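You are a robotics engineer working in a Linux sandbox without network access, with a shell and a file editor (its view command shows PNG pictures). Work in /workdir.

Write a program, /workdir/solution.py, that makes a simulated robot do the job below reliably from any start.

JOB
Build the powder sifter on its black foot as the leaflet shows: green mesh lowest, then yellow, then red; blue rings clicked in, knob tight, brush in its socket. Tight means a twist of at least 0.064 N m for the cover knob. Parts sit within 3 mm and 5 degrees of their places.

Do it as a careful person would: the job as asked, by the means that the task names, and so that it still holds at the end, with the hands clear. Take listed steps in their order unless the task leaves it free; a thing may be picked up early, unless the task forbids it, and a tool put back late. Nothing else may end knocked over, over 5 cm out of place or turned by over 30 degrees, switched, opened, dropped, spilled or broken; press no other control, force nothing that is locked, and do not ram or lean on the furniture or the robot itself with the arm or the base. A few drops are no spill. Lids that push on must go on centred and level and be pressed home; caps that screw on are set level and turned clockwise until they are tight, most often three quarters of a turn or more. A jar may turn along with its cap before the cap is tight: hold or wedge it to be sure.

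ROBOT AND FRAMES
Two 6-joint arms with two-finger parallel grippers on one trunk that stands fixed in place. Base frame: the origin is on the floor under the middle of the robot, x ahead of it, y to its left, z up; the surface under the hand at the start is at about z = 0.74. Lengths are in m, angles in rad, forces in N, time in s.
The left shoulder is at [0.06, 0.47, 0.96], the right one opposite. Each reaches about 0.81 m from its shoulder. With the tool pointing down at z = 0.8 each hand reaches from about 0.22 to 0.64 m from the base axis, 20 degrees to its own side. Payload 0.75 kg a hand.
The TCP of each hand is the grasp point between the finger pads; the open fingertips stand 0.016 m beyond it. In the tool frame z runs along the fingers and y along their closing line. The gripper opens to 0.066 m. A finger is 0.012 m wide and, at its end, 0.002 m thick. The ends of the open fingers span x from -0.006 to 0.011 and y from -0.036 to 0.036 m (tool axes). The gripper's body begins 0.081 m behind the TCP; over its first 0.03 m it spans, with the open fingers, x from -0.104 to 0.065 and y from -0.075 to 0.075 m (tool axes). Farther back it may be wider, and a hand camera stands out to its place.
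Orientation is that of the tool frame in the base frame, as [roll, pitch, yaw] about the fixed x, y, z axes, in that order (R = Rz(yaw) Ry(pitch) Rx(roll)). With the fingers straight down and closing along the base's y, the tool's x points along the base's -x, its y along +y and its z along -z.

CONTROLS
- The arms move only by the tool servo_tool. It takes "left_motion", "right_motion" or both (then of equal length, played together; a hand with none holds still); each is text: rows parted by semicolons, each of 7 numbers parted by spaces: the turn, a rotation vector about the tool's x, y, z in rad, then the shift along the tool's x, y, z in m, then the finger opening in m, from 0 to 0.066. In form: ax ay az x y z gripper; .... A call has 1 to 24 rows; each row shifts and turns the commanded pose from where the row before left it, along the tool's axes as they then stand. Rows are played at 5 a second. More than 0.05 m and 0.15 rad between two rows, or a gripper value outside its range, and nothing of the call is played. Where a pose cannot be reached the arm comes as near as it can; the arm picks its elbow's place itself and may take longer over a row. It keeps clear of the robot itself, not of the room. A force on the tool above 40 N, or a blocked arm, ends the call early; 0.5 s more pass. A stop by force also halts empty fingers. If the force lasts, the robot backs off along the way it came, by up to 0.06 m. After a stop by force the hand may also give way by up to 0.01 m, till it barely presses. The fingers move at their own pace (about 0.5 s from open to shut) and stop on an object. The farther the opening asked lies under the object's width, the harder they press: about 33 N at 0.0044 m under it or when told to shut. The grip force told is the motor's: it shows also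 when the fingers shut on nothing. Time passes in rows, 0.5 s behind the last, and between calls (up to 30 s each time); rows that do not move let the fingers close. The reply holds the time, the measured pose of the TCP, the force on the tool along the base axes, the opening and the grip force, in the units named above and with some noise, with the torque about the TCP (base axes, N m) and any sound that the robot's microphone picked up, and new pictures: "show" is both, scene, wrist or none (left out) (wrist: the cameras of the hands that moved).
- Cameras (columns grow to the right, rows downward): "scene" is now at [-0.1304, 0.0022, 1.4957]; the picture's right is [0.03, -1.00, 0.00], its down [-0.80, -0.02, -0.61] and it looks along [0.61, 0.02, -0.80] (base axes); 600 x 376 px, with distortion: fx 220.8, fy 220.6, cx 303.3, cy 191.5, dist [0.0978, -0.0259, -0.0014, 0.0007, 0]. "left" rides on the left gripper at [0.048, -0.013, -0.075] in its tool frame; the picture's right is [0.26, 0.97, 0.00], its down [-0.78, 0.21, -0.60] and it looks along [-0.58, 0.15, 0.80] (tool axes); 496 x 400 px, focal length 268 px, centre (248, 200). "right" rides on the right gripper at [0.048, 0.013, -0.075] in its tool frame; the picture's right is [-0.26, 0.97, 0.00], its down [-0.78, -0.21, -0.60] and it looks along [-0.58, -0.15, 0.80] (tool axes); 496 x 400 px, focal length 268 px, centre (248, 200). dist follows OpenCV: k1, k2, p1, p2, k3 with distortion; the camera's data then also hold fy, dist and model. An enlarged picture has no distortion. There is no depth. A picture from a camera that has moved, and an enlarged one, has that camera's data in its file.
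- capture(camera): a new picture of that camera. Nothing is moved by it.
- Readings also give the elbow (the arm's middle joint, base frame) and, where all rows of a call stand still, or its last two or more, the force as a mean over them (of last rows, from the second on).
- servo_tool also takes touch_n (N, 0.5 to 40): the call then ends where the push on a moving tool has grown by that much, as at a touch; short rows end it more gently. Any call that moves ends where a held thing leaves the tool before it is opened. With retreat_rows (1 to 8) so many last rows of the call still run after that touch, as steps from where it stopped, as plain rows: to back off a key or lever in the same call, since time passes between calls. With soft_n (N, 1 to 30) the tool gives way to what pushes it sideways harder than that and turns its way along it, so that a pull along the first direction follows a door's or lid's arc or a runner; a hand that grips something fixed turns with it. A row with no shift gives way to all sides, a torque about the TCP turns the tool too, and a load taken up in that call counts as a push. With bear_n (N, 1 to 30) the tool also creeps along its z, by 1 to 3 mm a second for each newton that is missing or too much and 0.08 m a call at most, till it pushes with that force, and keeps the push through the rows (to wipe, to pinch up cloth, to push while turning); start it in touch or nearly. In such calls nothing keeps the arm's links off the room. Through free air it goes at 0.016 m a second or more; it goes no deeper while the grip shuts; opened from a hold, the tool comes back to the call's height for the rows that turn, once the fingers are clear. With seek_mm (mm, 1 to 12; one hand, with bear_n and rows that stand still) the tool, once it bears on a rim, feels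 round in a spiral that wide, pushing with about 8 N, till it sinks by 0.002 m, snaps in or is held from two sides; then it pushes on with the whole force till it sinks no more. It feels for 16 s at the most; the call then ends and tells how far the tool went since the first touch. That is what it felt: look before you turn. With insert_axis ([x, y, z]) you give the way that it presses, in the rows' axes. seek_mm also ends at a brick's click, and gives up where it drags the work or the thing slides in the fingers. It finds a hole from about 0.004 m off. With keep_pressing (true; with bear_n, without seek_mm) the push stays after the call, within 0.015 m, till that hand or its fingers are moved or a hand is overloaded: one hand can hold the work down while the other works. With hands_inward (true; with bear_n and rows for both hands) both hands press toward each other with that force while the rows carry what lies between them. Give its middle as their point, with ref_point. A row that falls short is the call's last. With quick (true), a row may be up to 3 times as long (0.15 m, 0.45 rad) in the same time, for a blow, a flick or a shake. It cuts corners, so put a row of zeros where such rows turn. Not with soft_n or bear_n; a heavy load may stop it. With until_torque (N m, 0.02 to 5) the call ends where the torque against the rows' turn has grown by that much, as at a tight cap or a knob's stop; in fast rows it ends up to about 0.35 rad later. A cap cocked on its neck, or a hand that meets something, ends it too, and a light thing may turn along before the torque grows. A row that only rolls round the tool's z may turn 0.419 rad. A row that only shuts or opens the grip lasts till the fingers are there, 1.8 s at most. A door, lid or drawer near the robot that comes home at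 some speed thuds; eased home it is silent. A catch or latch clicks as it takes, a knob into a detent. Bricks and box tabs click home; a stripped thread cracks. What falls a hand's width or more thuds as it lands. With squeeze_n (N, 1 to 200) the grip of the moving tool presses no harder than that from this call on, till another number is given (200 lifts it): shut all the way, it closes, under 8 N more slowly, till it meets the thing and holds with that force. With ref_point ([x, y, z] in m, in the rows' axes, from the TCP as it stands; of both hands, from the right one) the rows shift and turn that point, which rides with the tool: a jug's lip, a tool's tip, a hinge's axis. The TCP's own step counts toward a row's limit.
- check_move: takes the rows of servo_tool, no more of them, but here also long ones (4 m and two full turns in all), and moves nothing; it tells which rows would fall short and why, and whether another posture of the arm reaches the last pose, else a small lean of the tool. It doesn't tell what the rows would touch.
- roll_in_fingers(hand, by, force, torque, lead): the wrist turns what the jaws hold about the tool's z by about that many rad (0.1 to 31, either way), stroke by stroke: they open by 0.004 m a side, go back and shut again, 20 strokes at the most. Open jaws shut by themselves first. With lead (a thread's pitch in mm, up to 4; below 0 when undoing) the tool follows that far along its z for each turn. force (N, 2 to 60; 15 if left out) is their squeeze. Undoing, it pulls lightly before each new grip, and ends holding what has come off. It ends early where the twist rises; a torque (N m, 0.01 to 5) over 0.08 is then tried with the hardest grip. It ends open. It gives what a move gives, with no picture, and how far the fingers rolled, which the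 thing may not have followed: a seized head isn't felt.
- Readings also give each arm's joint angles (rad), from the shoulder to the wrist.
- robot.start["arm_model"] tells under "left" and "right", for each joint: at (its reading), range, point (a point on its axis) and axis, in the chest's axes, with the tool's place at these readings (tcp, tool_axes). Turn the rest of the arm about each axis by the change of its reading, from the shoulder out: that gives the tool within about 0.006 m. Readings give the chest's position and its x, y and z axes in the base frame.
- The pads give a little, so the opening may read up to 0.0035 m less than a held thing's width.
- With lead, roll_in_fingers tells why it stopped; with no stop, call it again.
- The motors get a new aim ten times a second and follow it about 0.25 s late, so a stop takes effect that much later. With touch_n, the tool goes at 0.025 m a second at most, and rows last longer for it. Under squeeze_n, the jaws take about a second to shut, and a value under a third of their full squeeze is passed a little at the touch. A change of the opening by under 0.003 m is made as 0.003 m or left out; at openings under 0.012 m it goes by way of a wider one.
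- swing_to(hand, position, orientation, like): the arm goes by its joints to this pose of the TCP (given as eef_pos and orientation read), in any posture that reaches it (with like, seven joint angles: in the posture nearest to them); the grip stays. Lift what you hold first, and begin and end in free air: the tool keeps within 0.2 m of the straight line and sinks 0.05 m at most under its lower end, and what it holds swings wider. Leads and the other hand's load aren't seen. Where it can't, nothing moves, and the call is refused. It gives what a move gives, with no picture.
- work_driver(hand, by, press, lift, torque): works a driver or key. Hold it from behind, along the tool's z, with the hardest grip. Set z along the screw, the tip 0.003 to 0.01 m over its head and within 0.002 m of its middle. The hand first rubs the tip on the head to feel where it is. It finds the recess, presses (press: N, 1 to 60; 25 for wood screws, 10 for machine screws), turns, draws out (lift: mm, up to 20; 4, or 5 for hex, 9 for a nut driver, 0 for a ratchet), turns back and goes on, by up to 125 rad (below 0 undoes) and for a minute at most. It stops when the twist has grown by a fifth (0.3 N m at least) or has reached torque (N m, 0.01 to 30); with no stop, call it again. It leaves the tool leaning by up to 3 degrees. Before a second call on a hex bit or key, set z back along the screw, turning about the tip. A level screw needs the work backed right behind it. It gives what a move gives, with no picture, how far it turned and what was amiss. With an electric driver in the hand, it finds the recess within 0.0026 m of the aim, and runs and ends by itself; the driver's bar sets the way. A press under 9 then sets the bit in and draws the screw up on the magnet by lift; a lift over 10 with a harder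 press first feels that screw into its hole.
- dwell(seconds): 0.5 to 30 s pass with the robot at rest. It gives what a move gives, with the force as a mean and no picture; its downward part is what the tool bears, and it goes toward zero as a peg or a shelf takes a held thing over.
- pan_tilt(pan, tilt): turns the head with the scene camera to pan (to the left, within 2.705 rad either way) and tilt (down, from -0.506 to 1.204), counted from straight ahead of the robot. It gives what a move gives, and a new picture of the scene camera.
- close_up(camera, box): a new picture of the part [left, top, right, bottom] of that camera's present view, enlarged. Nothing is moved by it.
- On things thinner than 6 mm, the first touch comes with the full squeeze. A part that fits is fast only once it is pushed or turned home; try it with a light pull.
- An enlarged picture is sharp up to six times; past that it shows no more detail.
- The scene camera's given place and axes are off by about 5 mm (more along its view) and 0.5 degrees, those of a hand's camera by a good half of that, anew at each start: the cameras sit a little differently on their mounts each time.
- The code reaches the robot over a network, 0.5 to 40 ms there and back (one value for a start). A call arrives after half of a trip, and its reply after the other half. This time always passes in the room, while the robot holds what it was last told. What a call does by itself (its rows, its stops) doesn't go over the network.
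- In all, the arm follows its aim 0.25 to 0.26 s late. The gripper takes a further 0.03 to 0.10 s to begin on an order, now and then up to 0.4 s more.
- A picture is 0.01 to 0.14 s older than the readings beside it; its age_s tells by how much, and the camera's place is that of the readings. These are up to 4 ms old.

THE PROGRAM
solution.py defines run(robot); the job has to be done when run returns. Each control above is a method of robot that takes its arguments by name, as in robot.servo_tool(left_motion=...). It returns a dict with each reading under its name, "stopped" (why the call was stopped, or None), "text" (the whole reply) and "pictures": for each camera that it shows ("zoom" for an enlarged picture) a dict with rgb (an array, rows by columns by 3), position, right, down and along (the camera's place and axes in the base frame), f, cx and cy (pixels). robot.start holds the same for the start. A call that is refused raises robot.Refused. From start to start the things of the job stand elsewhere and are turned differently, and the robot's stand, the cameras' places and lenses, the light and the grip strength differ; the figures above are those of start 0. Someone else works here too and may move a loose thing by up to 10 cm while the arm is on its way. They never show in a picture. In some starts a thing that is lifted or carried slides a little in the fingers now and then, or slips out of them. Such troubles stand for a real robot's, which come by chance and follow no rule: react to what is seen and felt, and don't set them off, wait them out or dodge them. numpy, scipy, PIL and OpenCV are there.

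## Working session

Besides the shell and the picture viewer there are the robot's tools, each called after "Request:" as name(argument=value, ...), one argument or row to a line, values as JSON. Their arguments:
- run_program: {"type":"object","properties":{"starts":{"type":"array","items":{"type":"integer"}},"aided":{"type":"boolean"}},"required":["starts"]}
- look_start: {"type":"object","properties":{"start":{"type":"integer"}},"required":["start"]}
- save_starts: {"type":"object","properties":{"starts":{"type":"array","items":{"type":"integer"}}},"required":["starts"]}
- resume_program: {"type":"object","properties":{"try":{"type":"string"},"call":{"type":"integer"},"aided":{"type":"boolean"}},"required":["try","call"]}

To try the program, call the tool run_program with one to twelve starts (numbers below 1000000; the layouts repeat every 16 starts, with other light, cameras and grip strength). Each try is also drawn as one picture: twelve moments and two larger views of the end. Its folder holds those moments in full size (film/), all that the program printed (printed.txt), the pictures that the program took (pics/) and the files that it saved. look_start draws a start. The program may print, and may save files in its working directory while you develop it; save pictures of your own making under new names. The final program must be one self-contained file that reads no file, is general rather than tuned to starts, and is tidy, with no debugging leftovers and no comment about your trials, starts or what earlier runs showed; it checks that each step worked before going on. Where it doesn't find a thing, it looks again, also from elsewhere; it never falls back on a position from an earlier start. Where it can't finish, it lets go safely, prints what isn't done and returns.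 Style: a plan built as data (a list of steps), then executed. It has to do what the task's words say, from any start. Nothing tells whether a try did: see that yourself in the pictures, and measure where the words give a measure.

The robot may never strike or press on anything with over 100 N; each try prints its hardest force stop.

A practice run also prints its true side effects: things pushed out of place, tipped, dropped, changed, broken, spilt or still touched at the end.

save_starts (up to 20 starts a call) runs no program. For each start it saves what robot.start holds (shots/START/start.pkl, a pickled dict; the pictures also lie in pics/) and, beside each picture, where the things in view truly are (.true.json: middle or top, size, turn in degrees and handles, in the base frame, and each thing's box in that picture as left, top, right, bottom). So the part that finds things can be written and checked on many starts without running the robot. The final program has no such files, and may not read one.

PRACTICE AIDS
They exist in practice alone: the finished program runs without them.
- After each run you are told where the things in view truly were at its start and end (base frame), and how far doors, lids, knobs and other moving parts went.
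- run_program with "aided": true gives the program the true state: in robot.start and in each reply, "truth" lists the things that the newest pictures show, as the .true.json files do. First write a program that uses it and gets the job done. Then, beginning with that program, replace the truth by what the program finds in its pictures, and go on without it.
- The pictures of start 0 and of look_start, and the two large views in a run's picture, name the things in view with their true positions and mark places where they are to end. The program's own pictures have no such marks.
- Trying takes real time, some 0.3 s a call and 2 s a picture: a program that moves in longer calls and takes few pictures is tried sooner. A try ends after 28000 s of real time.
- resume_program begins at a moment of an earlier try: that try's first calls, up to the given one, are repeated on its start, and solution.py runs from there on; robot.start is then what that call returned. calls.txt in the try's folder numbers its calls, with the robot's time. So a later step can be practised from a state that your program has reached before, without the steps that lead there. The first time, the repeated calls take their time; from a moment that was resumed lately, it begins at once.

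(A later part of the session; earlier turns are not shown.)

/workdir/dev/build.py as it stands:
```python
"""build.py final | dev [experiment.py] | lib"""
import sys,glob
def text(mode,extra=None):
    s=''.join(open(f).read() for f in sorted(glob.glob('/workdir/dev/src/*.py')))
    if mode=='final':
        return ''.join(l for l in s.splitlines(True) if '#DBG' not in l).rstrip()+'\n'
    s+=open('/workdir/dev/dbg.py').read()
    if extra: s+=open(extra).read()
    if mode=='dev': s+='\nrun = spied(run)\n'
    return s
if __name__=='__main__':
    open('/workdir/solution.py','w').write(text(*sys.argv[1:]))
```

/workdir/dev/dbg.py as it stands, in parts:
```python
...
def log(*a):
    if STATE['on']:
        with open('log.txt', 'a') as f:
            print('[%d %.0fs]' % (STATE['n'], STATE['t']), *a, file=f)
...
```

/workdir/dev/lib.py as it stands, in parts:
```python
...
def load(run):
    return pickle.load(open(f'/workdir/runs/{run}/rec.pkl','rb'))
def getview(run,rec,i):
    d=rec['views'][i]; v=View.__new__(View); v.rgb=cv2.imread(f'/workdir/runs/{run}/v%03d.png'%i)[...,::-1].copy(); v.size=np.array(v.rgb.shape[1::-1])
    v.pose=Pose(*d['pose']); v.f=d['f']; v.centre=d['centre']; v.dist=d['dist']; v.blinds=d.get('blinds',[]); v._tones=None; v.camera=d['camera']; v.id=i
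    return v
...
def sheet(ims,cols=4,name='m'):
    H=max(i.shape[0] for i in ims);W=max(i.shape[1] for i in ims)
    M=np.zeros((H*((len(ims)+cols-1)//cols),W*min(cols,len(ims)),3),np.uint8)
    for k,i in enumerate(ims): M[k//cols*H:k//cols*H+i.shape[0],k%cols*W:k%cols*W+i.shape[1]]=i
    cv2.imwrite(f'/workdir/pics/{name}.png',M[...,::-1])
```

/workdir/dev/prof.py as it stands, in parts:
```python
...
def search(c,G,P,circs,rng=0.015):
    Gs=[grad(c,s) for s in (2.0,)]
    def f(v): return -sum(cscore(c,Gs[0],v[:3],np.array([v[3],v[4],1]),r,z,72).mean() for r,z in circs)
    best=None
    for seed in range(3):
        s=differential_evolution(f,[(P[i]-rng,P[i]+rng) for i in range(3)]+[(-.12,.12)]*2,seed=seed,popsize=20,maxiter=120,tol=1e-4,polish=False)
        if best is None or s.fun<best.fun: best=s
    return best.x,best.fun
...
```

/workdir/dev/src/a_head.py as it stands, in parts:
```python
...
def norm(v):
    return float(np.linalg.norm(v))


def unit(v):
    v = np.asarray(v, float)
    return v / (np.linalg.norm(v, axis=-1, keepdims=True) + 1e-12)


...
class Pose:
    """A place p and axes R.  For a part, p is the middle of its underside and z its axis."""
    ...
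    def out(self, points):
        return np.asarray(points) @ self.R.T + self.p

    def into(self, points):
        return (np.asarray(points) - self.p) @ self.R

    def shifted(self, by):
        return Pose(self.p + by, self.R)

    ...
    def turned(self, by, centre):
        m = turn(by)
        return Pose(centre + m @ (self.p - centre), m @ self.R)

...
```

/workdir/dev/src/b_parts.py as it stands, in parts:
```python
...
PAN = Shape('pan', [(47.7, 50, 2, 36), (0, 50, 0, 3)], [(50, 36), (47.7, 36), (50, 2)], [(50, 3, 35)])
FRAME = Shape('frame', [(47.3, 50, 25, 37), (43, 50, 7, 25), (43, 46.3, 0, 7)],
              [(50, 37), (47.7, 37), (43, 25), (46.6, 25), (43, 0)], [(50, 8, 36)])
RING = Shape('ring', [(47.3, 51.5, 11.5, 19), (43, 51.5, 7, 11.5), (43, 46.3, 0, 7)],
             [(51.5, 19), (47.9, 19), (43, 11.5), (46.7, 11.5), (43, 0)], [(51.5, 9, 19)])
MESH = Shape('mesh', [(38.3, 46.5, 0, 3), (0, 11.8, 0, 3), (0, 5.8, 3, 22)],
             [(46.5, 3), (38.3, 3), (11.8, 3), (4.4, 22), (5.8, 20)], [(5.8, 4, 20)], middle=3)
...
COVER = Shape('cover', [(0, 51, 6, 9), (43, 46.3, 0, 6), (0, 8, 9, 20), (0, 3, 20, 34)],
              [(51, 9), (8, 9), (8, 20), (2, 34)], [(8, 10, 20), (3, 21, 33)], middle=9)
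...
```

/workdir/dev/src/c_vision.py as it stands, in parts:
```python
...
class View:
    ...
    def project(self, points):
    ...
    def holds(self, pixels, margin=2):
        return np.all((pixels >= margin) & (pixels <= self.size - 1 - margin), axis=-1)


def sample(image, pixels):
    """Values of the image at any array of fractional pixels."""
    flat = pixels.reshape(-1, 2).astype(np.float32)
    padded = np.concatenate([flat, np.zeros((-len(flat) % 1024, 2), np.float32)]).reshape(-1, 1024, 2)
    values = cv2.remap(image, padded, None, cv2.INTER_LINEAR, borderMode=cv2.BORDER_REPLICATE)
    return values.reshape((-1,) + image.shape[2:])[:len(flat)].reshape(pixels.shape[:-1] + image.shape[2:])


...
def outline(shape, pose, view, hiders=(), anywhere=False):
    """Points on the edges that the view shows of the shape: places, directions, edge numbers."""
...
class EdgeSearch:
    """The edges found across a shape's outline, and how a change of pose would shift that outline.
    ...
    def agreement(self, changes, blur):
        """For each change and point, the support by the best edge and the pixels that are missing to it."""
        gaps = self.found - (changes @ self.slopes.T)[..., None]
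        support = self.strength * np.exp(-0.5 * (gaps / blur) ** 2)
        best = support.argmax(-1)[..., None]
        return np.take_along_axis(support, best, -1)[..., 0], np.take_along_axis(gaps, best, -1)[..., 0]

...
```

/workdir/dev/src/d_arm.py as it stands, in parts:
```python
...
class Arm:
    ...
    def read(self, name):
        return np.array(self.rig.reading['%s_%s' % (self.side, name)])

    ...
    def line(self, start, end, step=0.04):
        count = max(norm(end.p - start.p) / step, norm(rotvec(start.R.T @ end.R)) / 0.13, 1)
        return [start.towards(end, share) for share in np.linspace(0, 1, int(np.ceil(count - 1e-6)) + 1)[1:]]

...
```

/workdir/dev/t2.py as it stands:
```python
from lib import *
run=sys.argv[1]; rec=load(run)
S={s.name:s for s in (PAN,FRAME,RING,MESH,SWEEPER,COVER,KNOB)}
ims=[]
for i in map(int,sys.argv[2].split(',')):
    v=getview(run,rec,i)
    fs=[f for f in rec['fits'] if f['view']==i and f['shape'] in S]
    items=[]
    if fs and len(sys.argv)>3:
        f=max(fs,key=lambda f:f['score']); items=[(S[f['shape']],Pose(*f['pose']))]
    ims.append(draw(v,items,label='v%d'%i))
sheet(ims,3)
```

```bash
cd /workdir/runs; for s in 0 6 1; do echo "#### $s"; python - $s <<'E'
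import sys,re
L=open(f'/workdir/runs/009_start{sys.argv[1]}/log.txt').read().split('\n')
best={};out=[]
for l in L:
    m=re.search(r'fit#\d+ (v\d+) .* sc ([\d.]+) n (\d+)',l)
    if m:
        k=m.group(1); s=float(m.group(2))*int(m.group(3))**.5
        if k not in best: best[k]=(s,len(out)); out.append(l)
        elif s>best[k][0]: best[k]=(s,best[k][1]); out[best[k][1]]=l
    else: out.append(l)
for l in out: print(re.sub(r' d \[[^\]]*\]| q \[.*|fit#\d+ |  +',' ',l)[:150])
E
done
```

```text
#### 0
[2 3s] == frame (46.5, 21, 3)
[6 6s]  v1 frame p [0.3247 0.2738 0.7528]  ax [-0.8 -0.8] sc 0.51 n 531 err 0.11 0.09
[8 8s]  v2 frame p [0.322 0.2744 0.7516]  ax [-0.6 -0.6] sc 0.42 n 398 err 0.23 0.14
[8 8s] miss [-4.0429 4.1201 -3.2986] [ 0.4944 0.531 -0.0911] 
[10 10s]  v3 frame p [0.3218 0.2743 0.7515]  ax [-0.5 -0.6] sc 0.42 n 382 err 0.27 0.13
[10 10s] miss [-0.3101 -0.7979 -1.3462] [-0.1972 0.0029 -0.0038] 
[12 13s] at grasp [-0.0899 1.5979 -0.3538] [ 0.2 -0.4 4.2]
[13 14s] width 0.0065 33.0 [-2.1 -0.9 6. ]
[14 15s] width 0.0065 [ 1.5 -1.4 -6.6]
[17 18s] expected [ 0.469 -0.0006 0.901 ] [-0.2925 0.2293]
[18 18s]  v5 frame p [ 0.4786 -0.0054 0.906 ]  ax [-0.6 0.1] sc 0.46 n 343 err 1.70 0.27
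[18 18s] truth [('sifter frame', [0.47, 0.006, 0.917], 0)]
[20 20s]  v6 frame p [0.4725 0.0092 0.9036]  ax [-3.3 1. ] sc 0.56 n 497 err 0.21 0.11
[27 31s] == frame (48.8, 30, 5)
[31 34s]  v8 frame p [0.3235 0.1482 0.7522]  ax [-1.1 -0.6] sc 0.53 n 533 err 0.11 0.09
[33 36s]  v9 frame p [0.3246 0.1494 0.754 ]  ax [-1.2 -0.6] sc 0.48 n 426 err 0.16 0.09
[33 36s] miss [ 1.4318 4.4377 -2.0292] [ 0.4271 0.0768 -0.2103] 
[35 38s]  v10 frame p [0.3241 0.1495 0.7538]  ax [-1. -0.7] sc 0.48 n 434 err 0.14 0.09
[35 38s] miss [-0.6443 -0.1392 -0.8964] [0.2141 0.0109 0.3549] 
[37 41s] at grasp [0.9443 0.0392 0.3964] [-0.5 0.1 4. ]
[38 42s] width 0.005 32.5 [ 0.2 -2.1 4. ]
[39 43s] width 0.0011 [ 2.2 -3.2 -6.9]
[42 46s] expected [ 0.4701 -0.0001 0.9018] [0.0454 0.0668]
[43 46s]  v12 frame p [ 0.4733 -0.0093 0.9118]  ax [1.8 1.6] sc 0.25 n 345 err 2.98 0.37
[43 46s] truth [('sifter frame', [0.471, 0.002, 0.918], 3)]
[44 46s] REFUSED swing_to it found no way there; nothing moved
[44 46s] swing_to was refused: it found no way there; nothing moved
[51 56s] == frame (46.5, 22, 3)
[55 59s]  v14 frame p [0.3215 0.0208 0.754 ]  ax [-1.1 -0.4] sc 0.50 n 510 err 0.12 0.08
[57 61s]  v15 frame p [0.323 0.0223 0.7536]  ax [-1.3 -0.6] sc 0.47 n 416 err 0.18 0.08
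[57 61s] miss [ 1.8652 1.6236 -2.2097] [ 0.5115 -0.1936 -0.0112] 
[59 63s]  v16 frame p [0.3227 0.0221 0.7542]  ax [-1.3 -0.5] sc 0.46 n 420 err 0.17 0.08
[59 63s] miss [-0.0242 -0.8329 0.5192] [-0.2889 -0.0635 -0.1237] 
[61 65s] at grasp [-0.5758 -0.9671 2.4808] [-2.1 3.4 3.9]
[62 67s] width 0.0065 34.1 [-0.7 2.3 4.4]
[63 68s] width 0.0065 [ 0.9 -3.4 -6.3]
[66 71s] expected [0.4691 0. 0.8999] [-0.1339 0.0041]
[67 71s]  v18 frame p [0.4802 0.0022 0.9107]  ax [ 5.6 -8.2] sc 0.25 n 335 err 2.80 0.42
[67 71s] truth [('sifter frame', [0.468, 0.006, 0.918], 2)]
[69 72s]  v19 frame p [0.4699 0.0088 0.9057]  ax [-2.6 3. ] sc 0.42 n 491 err 0.31 0.14
[76 83s] == frame (46.5, 14, 5)
[80 85s]  v21 frame p [0.3155 0.2832 0.7535]  ax [-0.9 -1.1] sc 0.50 n 598 err 0.12 0.13
[82 88s]  v22 frame p [0.3122 0.2815 0.7534]  ax [-0.5 -0.8] sc 0.42 n 405 err 0.22 0.18
[82 88s] miss [-5.2421 0.6792 -3.5545] [-0.0699 0.8383 0.2058] 
[84 89s]  v23 frame p [0.3117 0.281 0.7535]  ax [-0.5 -0.8] sc 0.42 n 410 err 0.20 0.16
[84 89s] miss [-0.519 -0.6143 0.9497] [ 0.1735 -0.239 -0.1963] 
[86 92s] at grasp [0.719 0.6143 1.3503] [ 0.8 -1.3 4.5]
[87 94s] width 0.0058 33.6 [-1.2 1.8 4. ]
[88 95s] width 0.0058 [ 0.2 0.7 -7.9]
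[91 98s] expected [0.4719 0.0009 0.9017] [-0.3816 0.1212]
[92 98s]  v25 frame p [ 0.4816 -0.0087 0.9089]  ax [0.4 2. ] sc 0.48 n 341 err 1.60 0.25
[92 98s] truth [('sifter frame', [0.473, 0.003, 0.92], 2)]
[94 100s]  v26 frame p [0.475 0.0066 0.9069]  ax [-2.5 2.8] sc 0.57 n 493 err 0.21 0.10
[101 111s] real time 173

#### 6
[2 3s] == mesh None
[6 6s]  v1 mesh p [ 0.3081 -0.2411 0.7504]  ax [ 0.4 -1.5] sc 0.52 n 367 err 0.17 0.13
[8 8s]  v2 mesh p [ 0.307 -0.2426 0.7505]  ax [ 0.8 -1.5] sc 0.48 n 337 err 0.12 0.14
[8 8s] miss [ 0.8041 -0.7646 0.0398] [0.0555 0.1455 0.1516] 
[10 10s] at grasp [-0.4041 0.8646 0.0602] [-3.2 -4.3 4. ]
[11 12s] width 0.0105 33.3 [-1.5 -6.1 3.5]
[12 13s] width 0.0105 [ 0.7 1. -5.6]
[15 16s] expected [0.4698 0.0007 0.902 ] [-0.3311 -0.1307]
[16 16s]  v4 mesh p [ 0.4706 -0.0042 0.8791]  ax [1.5 1. ] sc 0.45 n 238 err 2.41 0.48
[16 16s] truth [('red coarse mesh', [0.472, -0.004, 0.91], 1)]
[18 18s]  v5 mesh p [0.4824 0.0148 0.8968]  ax [3.5 0.1] sc 0.53 n 337 err 5.17 0.09
[20 20s]  v6 mesh p [0.4807 0.0055 0.899 ]  ax [2.2 1.2] sc 0.65 n 170 err 0.40 0.13
[22 21s]  v7 mesh p [ 0.4725 -0.0001 0.8989]  ax [2.5 1.2] sc 0.53 n 344 err 0.26 0.15
[29 33s] == cover None
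[33 35s]  v9 cover p [0.557 0.2976 0.7515]  ax [0.6 0.8] sc 0.56 n 219 err 0.21 0.15
[35 37s]  v10 cover p [0.5567 0.2962 0.7522]  ax [0.7 1. ] sc 0.50 n 180 err 0.20 0.26
[35 37s] miss [-3.7816 0.2821 -4.3365] [ 0.0122 0.7843 -0.0291] 
[37 39s]  v11 cover p [0.5569 0.2961 0.7519]  ax [0.7 0.9] sc 0.52 n 190 err 0.16 0.21
[37 39s] miss [ 1.1472 0.7638 -0.0675] [-0.0166 -0.1928 0.1598] 
[39 40s]  v12 cover p [0.5571 0.2962 0.7521]  ax [0.7 1. ] sc 0.53 n 187 err 0.16 0.22
[39 40s] miss [-0.7717 -0.3292 0.0937] [0.1801 0.1414 0.0534] 
[41 43s] at grasp [0.2717 0.0292 2.7063] [-1.4 0.5 6.4]
[42 45s] width 0.0146 33.0 [-3.6 2. 9.4]
[43 46s] width 0.0146 [ 4.8 -2.8 -7.7]
[46 48s] expected [ 0.4668 -0.0029 0.9012] [-0.1914 0.0551]
[47 48s]  v14 cover p [ 0.4603 -0.0076 0.8842]  ax [-3.2 0.1] sc 0.47 n 165 err 2.35 0.50
[47 48s] truth [('sifter cover', [0.466, -0.007, 0.918], 2)]
[49 50s]  v15 cover p [ 0.4757 -0.0131 0.9063]  ax [-1.3 0.1] sc 0.47 n 211 err 5.66 0.11
[51 51s]  v16 cover p [0.4682 0.007 0.8983]  ax [ 0.8 -0.3] sc 0.47 n 58 err 4.58 1.31
[53 53s]  v17 cover p [ 0.4696 -0.0023 0.9051]  ax [-3.8 -0.6] sc 0.39 n 208 err 0.65 0.28
[60 64s] == pan None
[64 67s]  v19 pan p [0.5493 0.1297 0.7508]  ax [1. 0.9] sc 0.60 n 325 err 0.12 0.11
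[66 69s]  v20 pan p [0.5515 0.1275 0.7528]  ax [1.1 1.4] sc 0.49 n 188 err 0.56 0.25
[66 69s] miss [-0.9905 0.7971 -4.1176] [-0.2329 0.8712 0.0815] 
[68 71s]  v21 pan p [0.5518 0.1275 0.7527]  ax [1.1 1.5] sc 0.49 n 196 err 0.53 0.24
[68 71s] miss [ 0.4918 -0.074 -0.8368] [ 0.0182 -0.254 0.1916] 
[70 73s] at grasp [-0.4918 1.774 0.9368] [ 0.2 -0.1 3.2]
[71 75s] width 0.0015 32.7 [-1.5 0.9 4.9]
[72 76s] width 0.0015 [ 2.6 -1.7 -6.8]
[75 78s] expected [ 0.4644 -0.0051 0.9012] [-0.3815 -0.0458]
[76 78s]  v23 pan p [ 0.4568 -0.0062 0.8836]  ax [-2.8 3.2] sc 0.60 n 290 err 1.16 0.30
[76 78s] truth [('sifter pan', [0.46, -0.005, 0.92], 4)]
[78 80s]  v24 pan p [0.4606 0.0042 0.9081]  ax [-3.7 2. ] sc 0.46 n 158 err 0.46 0.37
[80 81s]  v25 pan p [0.4585 0.0061 0.9091]  ax [-3.5 1.3] sc 0.58 n 86 err 0.70 0.52
[82 83s]  v26 pan p [0.4682 0.0022 0.906 ]  ax [-4.3 2.7] sc 0.52 n 349 err 0.21 0.14
[89 93s] real time 143

#### 1
[2 3s] == knob None
[6 6s]  v1 knob p [ 0.4924 -0.1305 0.745 ]  ax [1.8 0. ] sc 0.44 n 179 err 0.45 0.50
[8 8s]  v2 knob p [ 0.4963 -0.1285 0.7459]  ax [0.9 0.3] sc 0.42 n 319 err 0.13 0.19
[8 8s] miss [ 4.6176 0.8179 -1.3457] [-0.0203 0.0038 -0.0473] 
[10 9s]  v3 knob p [ 0.496 -0.1279 0.7461]  ax [1. 0.1] sc 0.46 n 325 err 0.11 0.17
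[10 9s] miss [-0.6201 2.3782 0.7087] [-0.2813 0.0681 -0.0461] 
[12 11s]  v4 knob p [ 0.4955 -0.1281 0.7464]  ax [1.1 0.1] sc 0.43 n 325 err 0.12 0.18
[12 11s] miss [-0.7036 -0.3286 0.5806] [ 0.1288 -0.2583 0.0182] 
[14 13s] at grasp [1.7036 0.6286 0.8194] [-4.5 -4.1 4.7]
[16 15s] width 0.0238 31.8 [-4.7 -3.4 4.1]
[17 16s] width 0.0238 [ 5.1 4.6 -6.6]
[20 18s] expected [0.4704 0.0001 0.9027] [-0.26 -0.1524]
[21 18s]  v7 knob p [ 0.4583 -0.0174 0.8893]  ax [ 1.7 -0.3] sc 0.26 n 68 err 6.24 3.43
[21 18s] truth [('cover knob', [0.463, 0.009, 0.918], 2)]
[23 21s]  v8 knob p [0.4825 0.014 0.9018]  ax [-1.1 1.9] sc 0.37 n 234 err 0.50 0.31
[25 22s]  v9 knob p [0.4752 0.0038 0.9074]  ax [ 7.1 -8.1] sc 0.22 n 206 err 1.04 0.77
[27 24s]  v10 knob p [0.4634 0.0192 0.9042]  ax [-1.5 1.7] sc 0.27 n 215 err 0.53 0.63
[34 34s] == sweeper None
[38 37s]  v12 sweeper p [0.4885 0.1914 0.7567]  ax [ 0.9 -0.2] sc 0.45 n 150 err 0.59 0.61
[40 38s]  v13 sweeper p [0.4922 0.19 0.7569]  ax [ 1. -0.] sc 0.52 n 290 err 0.17 0.19
[40 38s] miss [ 1.4475 2.5478 -6.2502] [ 0.5596 0.6444 -0.0733] 
[42 40s]  v14 sweeper p [0.4897 0.1904 0.758 ]  ax [ 0.5 -0.3] sc 0.51 n 297 err 0.14 0.16
[42 40s] miss [ 1.64 -3.7176 5.8118] [-0.3668 -0.9915 0.0244] 
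[44 42s]  v15 sweeper p [0.4926 0.1896 0.7566]  ax [ 1. -0.] sc 0.52 n 291 err 0.15 0.19
[44 42s] miss [-1.6851 3.2314 -5.0648] [0.4792 0.7663 0.1473] 
[46 45s] at grasp [ 0.7851 -1.9314 -0.0352] [0.1 0.1 4.5]
[48 47s] width 0.0 24.3 [-3.6 2.8 5.2]
[49 48s] width 0.0 [ 3.6 -3.4 -7.1]
[52 50s] expected [0.4702 0.0004 0.9023] [ 0.0573 -0.7129]
[53 50s]  v18 sweeper p [0.4652 0.0181 0.8968]  ax [0.1 0.3] sc 0.25 n 51 err 5.77 3.92
[53 50s] truth []
[55 53s]  v19 sweeper p [ 0.474 -0.0042 0.9037]  ax [ 0.8 -0.5] sc 0.21 n 138 err 1.04 0.96
[57 54s]  v20 sweeper p [ 0.4796 -0.0033 0.8951]  ax [2.6 1.2] sc 0.21 n 142 err 1.15 0.90
[59 56s]  v21 sweeper p [0.4625 0.0071 0.8951]  ax [ 3.4 -1.2] sc 0.20 n 160 err 1.02 0.87
[66 66s] == brush None
[70 69s]  v23 brush p [0.5884 0.3843 0.7568]  ax [0.6 2. ] sc 0.58 n 71 err 2.14 1.88
[72 71s]  v24 brush p [0.5933 0.3852 0.7577]  ax [-0.6 1.7] sc 0.57 n 79 err 1.12 1.62
[72 71s] miss [ 1.5387 2.7481 -5.8606] [0.1235 0.9768 0.0956] 
[74 72s]  v25 brush p [0.5939 0.385 0.7575]  ax [-0.3 1.8] sc 0.58 n 77 err 1.06 1.58
[74 72s] miss [-0.5858 -0.3721 0.3929] [0.1894 0.0865 0.0376] 
[76 74s] at grasp [ 0.0858 0.4721 -1.2929] [-0.4 -1.3 1.8]
[78 76s] width 0.0146 30.7 [-0.5 -0.1 1.7]
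[79 77s] width 0.0146 [ 0.5 0. -6.6]
[82 79s] expected [ 0.4671 -0.0027 0.9015] [-0.4098 0.3267]
[83 79s]  v28 brush p [ 0.4539 -0.0283 0.8885]  ax [-0.2 4.7] sc 0.43 n 43 err 6.14 4.97
[83 79s] truth [('sieve brush', [0.469, -0.016, 0.955], 8)]
[85 81s]  v29 brush p [0.4594 0.0066 0.8958]  ax [ 0.3 -0.7] sc 0.26 n 70 err 4.21 4.10
[87 82s]  v30 brush p [ 0.4756 -0.0021 0.8921]  ax [ 0.6 -0.6] sc 0.35 n 33 err 7.23 4.87
[89 84s]  v31 brush p [ 0.4749 -0.0289 0.8906]  ax [-3.8 4.7] sc 0.42 n 60 err 3.50 4.31
[96 95s] real time 143
```

```bash
cd /workdir/dev; python t2.py 009_start1 4,5,6,8,9,10,12,15,16,17,25,27 1
```

```text
(no output)
```

View /workdir/pics/m.png

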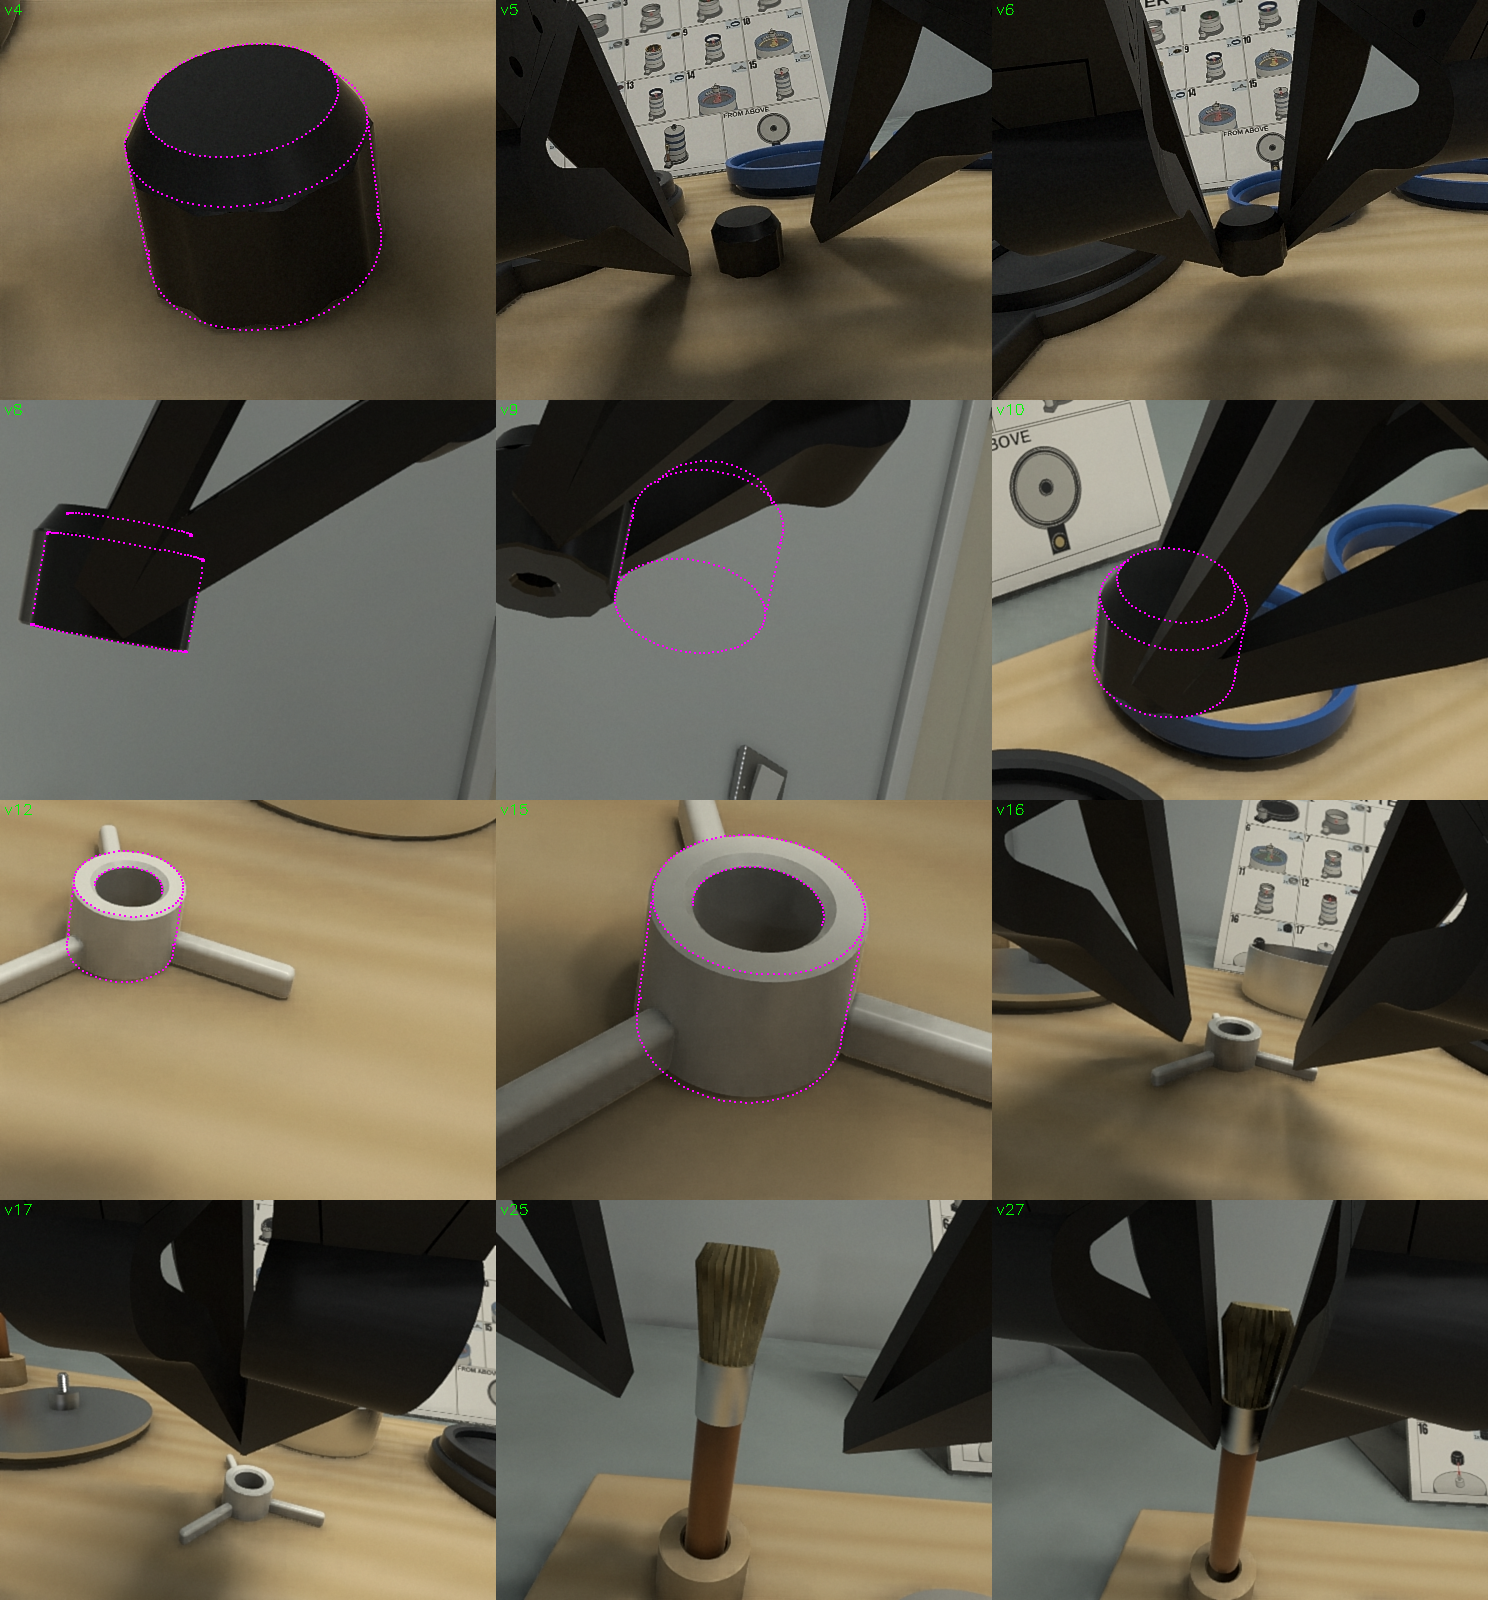

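```bash
cd /workdir/dev; python t2.py 009_start6 3,5,6,7,13,15,16,17,22,24,25,26
```

```text
(no output)
```

View /workdir/pics/m.png

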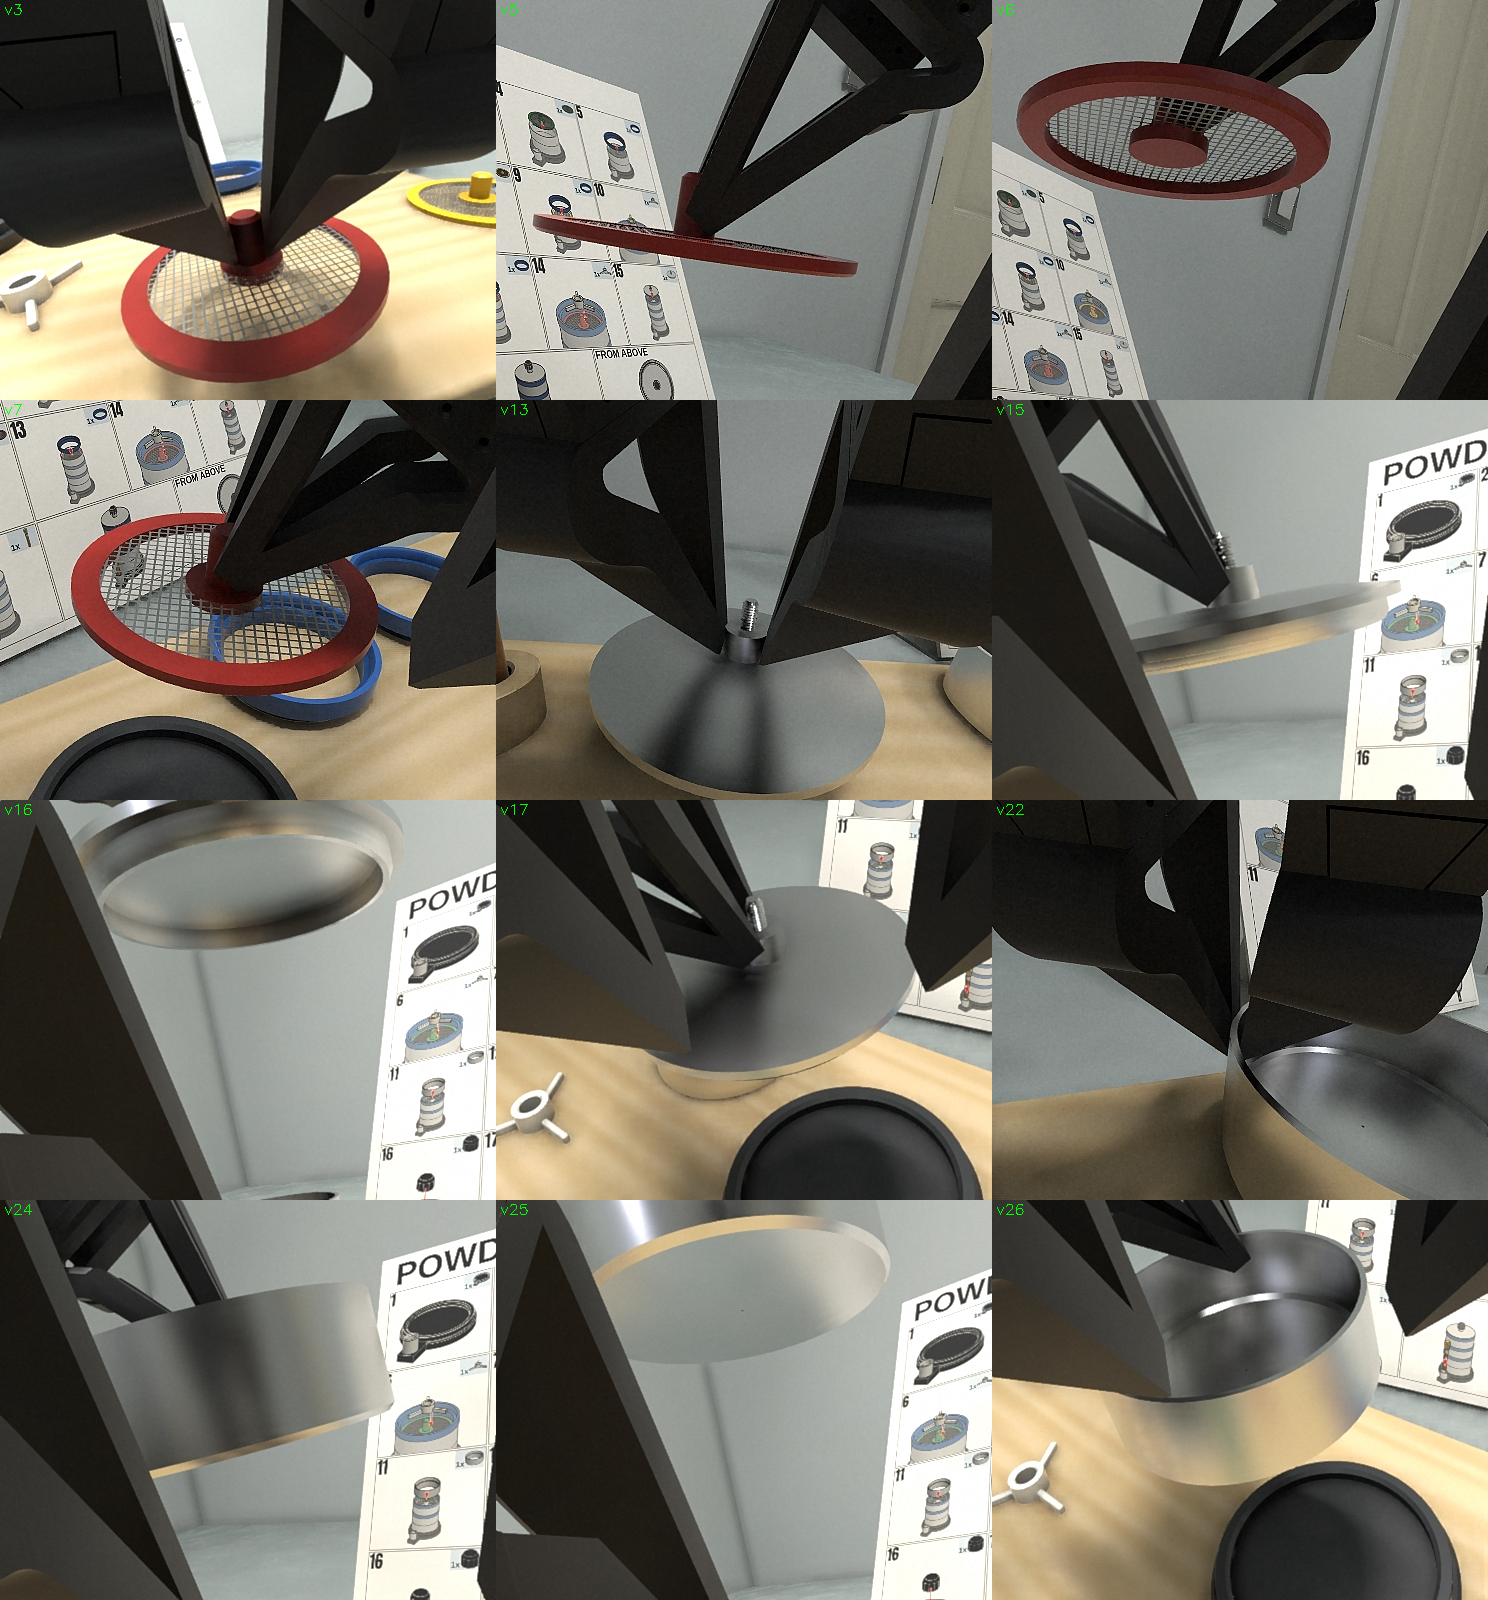

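```bash
cd /workdir/dev; cat ../runs/009_start9/log.txt | cut -c1-200; python t2.py 009_start9 0,1,2,3,4,5,6,7,14,15,16,17
```

```text
[33 23s] REFUSED swing_to it found no way there; nothing moved
[33 23s] swing_to was refused: it found no way there; nothing moved
[67 48s] REFUSED swing_to it found no way there; nothing moved
[67 48s] swing_to was refused: it found no way there; nothing moved
[70 53s] real time 61
```

View /workdir/pics/m.png

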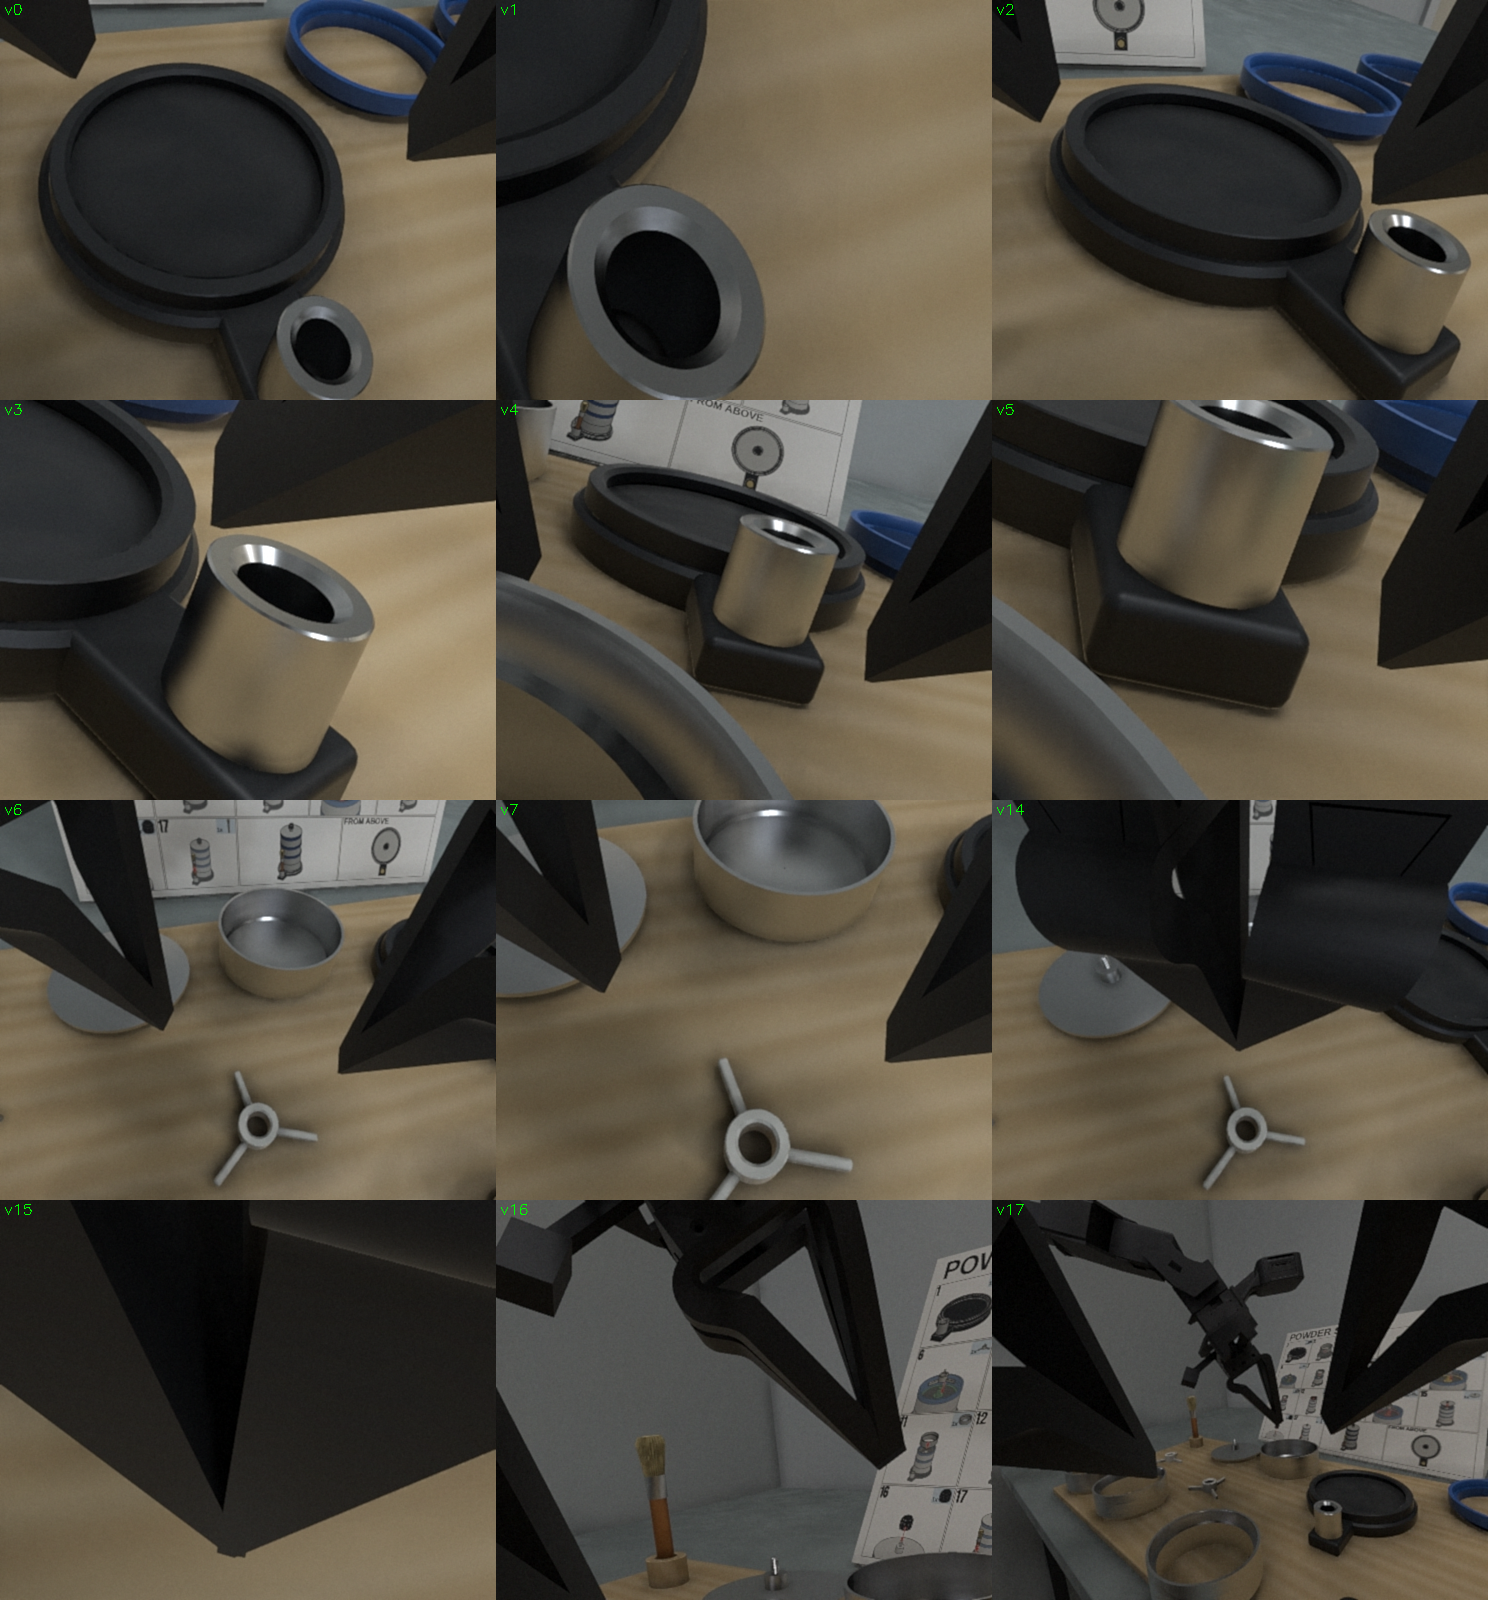

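```bash
cd /workdir/dev
cat > refine.py <<'E'
from lib import *
def refine(shape, obs, fixed, iters=6, blurs=(2.5,1.8,1.2,0.9,0.7,0.7), verbose=True, tie=None, prior=1.5e-3):
    """obs: list of [view, pose, hiders, (tiltsigma)]; fixed: set of (edge, 0|1). tie: {wall index: rim index}"""
    nr=len(shape.rims); ne=nr+len(shape.walls); tie=tie or {}
    for blur in blurs:
        N=2*ne+5*len(obs); H=np.zeros((N,N)); g=np.zeros(N); sup=np.zeros(ne); cnt=np.zeros(ne)
        for j,o in enumerate(obs):
            view,pose,hid=o[:3]
            s=EdgeSearch(shape,pose,view,hid,np.array([.5e-3]*3+[.005]*2))
            pts,_,num=outline(shape,pose,view,hid)
            w,gap=s.agreement(np.zeros((1,5)),blur); w=w[0]; gap=gap[0]
            loc=pose.into(pts); rad=unit(loc*[1,1,0])@pose.R.T
            J=np.zeros((len(pts),N)); pull=s.slopes[:,:3]
            e=np.array([tie.get(n-nr,n) for n in num])
            J[np.arange(len(pts)),2*e]=(pull*rad).sum(1); J[np.arange(len(pts)),2*e+1]=(pull@pose.axis)*(num<nr)
            J[:,2*ne+5*j:2*ne+5*j+5]=s.slopes
            H+=(J.T*w)@J; g+=J.T@(w*gap); np.add.at(sup,num,w); np.add.at(cnt,num,1)
            k=2*ne+5*j; H[k:k+5,k:k+5]+=np.diag(np.array([.01]*3+[.05]*2)**-2.)
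            o[3:]=[s.middle,w.mean()]
        for k in range(2*ne): H[k,k]+=1e14 if (k//2,k%2) in fixed else prior**-2
        d=np.linalg.solve(H,g); sd=np.sqrt(np.diag(np.linalg.inv(H)))
        shape.rims+=d[:2*nr].reshape(-1,2)
        for i in range(len(shape.walls)): shape.walls[i,0]=shape.rims[tie[i],0] if i in tie else shape.walls[i,0]+d[2*(nr+i)]
        for j,o in enumerate(obs):
            c=d[2*ne+5*j:2*ne+5*j+5]; o[1]=o[1].turned(np.append(c[3:],0),o[3]).shifted(c[:3])
    if verbose:
        print(shape.name,len(obs),'views; scores',np.round([o[4] for o in obs],2))
        print('  ',' '.join('(%.2f,%.2f ±%.2f,%.2f s%.2f n%d)'%(*shape.rims[k]*1e3,*sd[2*k:2*k+2]*1e3,sup[k]/max(cnt[k],1),cnt[k]) for k in range(nr)))
        print('   walls',' '.join('(%.2f s%.2f n%d)'%(shape.walls[k,0]*1e3,sup[nr+k]/max(cnt[nr+k],1),cnt[nr+k]) for k in range(len(shape.walls))))
    return obs
def gather(runs,name,least=0.38,err=None):
    out=[]
    for run in runs:
        rec=load(run); best={}
        for f in rec['fits']:
            if f['shape']==name and f['score']>least and f['score']>best.get(f['view'],{'score':0})['score']: best[f['view']]=f
        for i,f in best.items():
            v=getview(run,rec,i)
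            if v.camera=='scene': continue
            v.run=run
            out.append([v,Pose(*f['pose']),()])
    return out
def hough(obs,rs,zs,k=14):
    acc=np.zeros((len(zs),len(rs))); n=np.zeros_like(acc)
    a=np.linspace(0,2*np.pi,72,endpoint=False)
    P=np.stack(np.broadcast_arrays(rs[None,:,None]*np.cos(a),rs[None,:,None]*np.sin(a),zs[:,None,None]),-1)*1e-3
    W=np.stack([-np.sin(a),np.cos(a),0*a],-1)
    for o in obs:
        v,pose=o[:2]; p=v.project(pose.out(P)); al=unit(v.project(pose.out(P+1e-5*W))-p); ac=np.stack([al[...,1],-al[...,0]],-1)
        g=np.linalg.norm(sample(v.tones,p+.7*ac)-sample(v.tones,p-.7*ac),axis=-1); t=np.linalg.norm(sample(v.tones,p+.7*al)-sample(v.tones,p-.7*al),axis=-1)
        e=np.maximum(g-1.5*t,0); ok=v.holds(p); acc+=(e/(e+.015)*ok).sum(-1); n+=ok.sum(-1)
    m=acc/np.maximum(n,1); m=(m-m.min())/(m.max()-m.min())
    step=rs[1]-rs[0]; im=cv2.applyColorMap(np.uint8(255*cv2.resize(m[::-1],None,fx=k*step,fy=k*step,interpolation=cv2.INTER_CUBIC).clip(0,1)),cv2.COLORMAP_INFERNO)[...,::-1].copy()
    for r in range(int(np.ceil(rs[0])),int(rs[-1])+1):
        if r%2==0: x=int((r-rs[0]+step/2)*k); cv2.line(im,(x,im.shape[0]-5),(x,im.shape[0]),(0,255,0)); cv2.putText(im,str(r),(x-7,im.shape[0]-8),0,.35,(0,255,0))
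    for z in range(int(np.ceil(zs[0])),int(zs[-1])+1):
        if z%2==0: y=int((zs[-1]-z+step/2)*k); cv2.line(im,(0,y),(5,y),(0,255,0)); cv2.putText(im,str(z),(7,y+4),0,.35,(0,255,0))
    return im
E
cat > t3.py <<'E'
from refine import *
R=['008_start0','008_start6','009_start0','009_start1','009_start6']
ims=[]
for shape,fixed,tie,rs,zs in ((FRAME,{(0,0),(0,1)},{0:0},(38,54),(-3,40)),(RING,{(0,0),(0,1)},{0:0},(38,54),(-3,23)),(PAN,{(0,0),(0,1)},{0:0},(38,54),(-3,40)),(MESH,{(0,0),(3,1)},{0:4},(0,50),(-3,25)),(COVER,{(0,0),(3,1)},{},(0,54),(-3,37))):
    obs=refine(shape,gather(R,shape.name),fixed,tie=tie)
    ims.append(hough(obs,np.arange(*rs,.2),np.arange(*zs,.2)))
sheet([np.hstack([cv2.copyMakeBorder(i,0,602-i.shape[0],0,4,0) for i in ims[:3]]),ims[3],ims[4]],2)
E
time python t3.py
```

```text
frame 20 views; scores [0.56 0.46 0.46 0.77 0.44 0.55 0.44 0.44 0.57 0.57 0.52 0.52 0.53 0.5  0.5  0.42 0.56 0.45 0.44 0.58]
   (50.00,37.00 ±0.00,0.00 s0.54 n1978) (47.73,36.96 ±0.01,0.02 s0.57 n1993) (42.94,25.06 ±0.02,0.02 s0.60 n1528) (47.03,24.99 ±0.05,0.04 s0.32 n1238) (42.96,0.13 ±0.04,0.05 s0.49 n1370)
   walls (50.00 s0.49 n529)
ring 7 views; scores [0.61 0.63 0.59 0.41 0.44 0.65 0.66]
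   (51.50,19.00 ±0.00,0.00 s0.59 n658) (47.97,19.00 ±0.03,0.03 s0.53 n673) (43.00,11.20 ±0.03,0.04 s0.57 n479) (46.89,11.33 ±0.07,0.06 s0.49 n373) (43.00,-0.33 ±0.05,0.05 s0.69 n485)
   walls (51.50 s0.54 n70)
pan 6 views; scores [0.71 0.56 0.56 0.45 0.58 0.53]
   (50.00,36.00 ±0.00,0.00 s0.57 n477) (47.95,35.99 ±0.03,0.04 s0.64 n420) (50.03,1.99 ±0.05,0.10 s0.59 n217)
   walls (50.00 s0.46 n189)
mesh 6 views; scores [0.68 0.7  0.65 0.53 0.68 0.58]
   (46.50,3.62 ±0.00,0.07 s0.73 n666) (38.17,3.68 ±0.02,0.07 s0.62 n699) (12.01,3.61 ±0.03,0.07 s0.64 n254) (4.69,22.00 ±0.07,0.00 s0.28 n93) (5.89,20.12 ±0.03,0.09 s0.45 n79)
   walls (5.89 s0.58 n124)
cover 8 views; scores [0.55 0.6  0.55 0.56 0.58 0.38 0.48 0.4 ]
   (51.00,9.94 ±0.00,0.07 s0.67 n865) (7.88,9.89 ±0.09,0.11 s0.26 n117) (8.15,21.15 ±0.08,0.16 s0.10 n198) (1.91,34.00 ±0.07,0.00 s0.43 n102)
   walls (7.90 s0.54 n82) (2.86 s0.39 n98)
real	0m19.575s
user	0m19.787s
sys	0m2.172s
```

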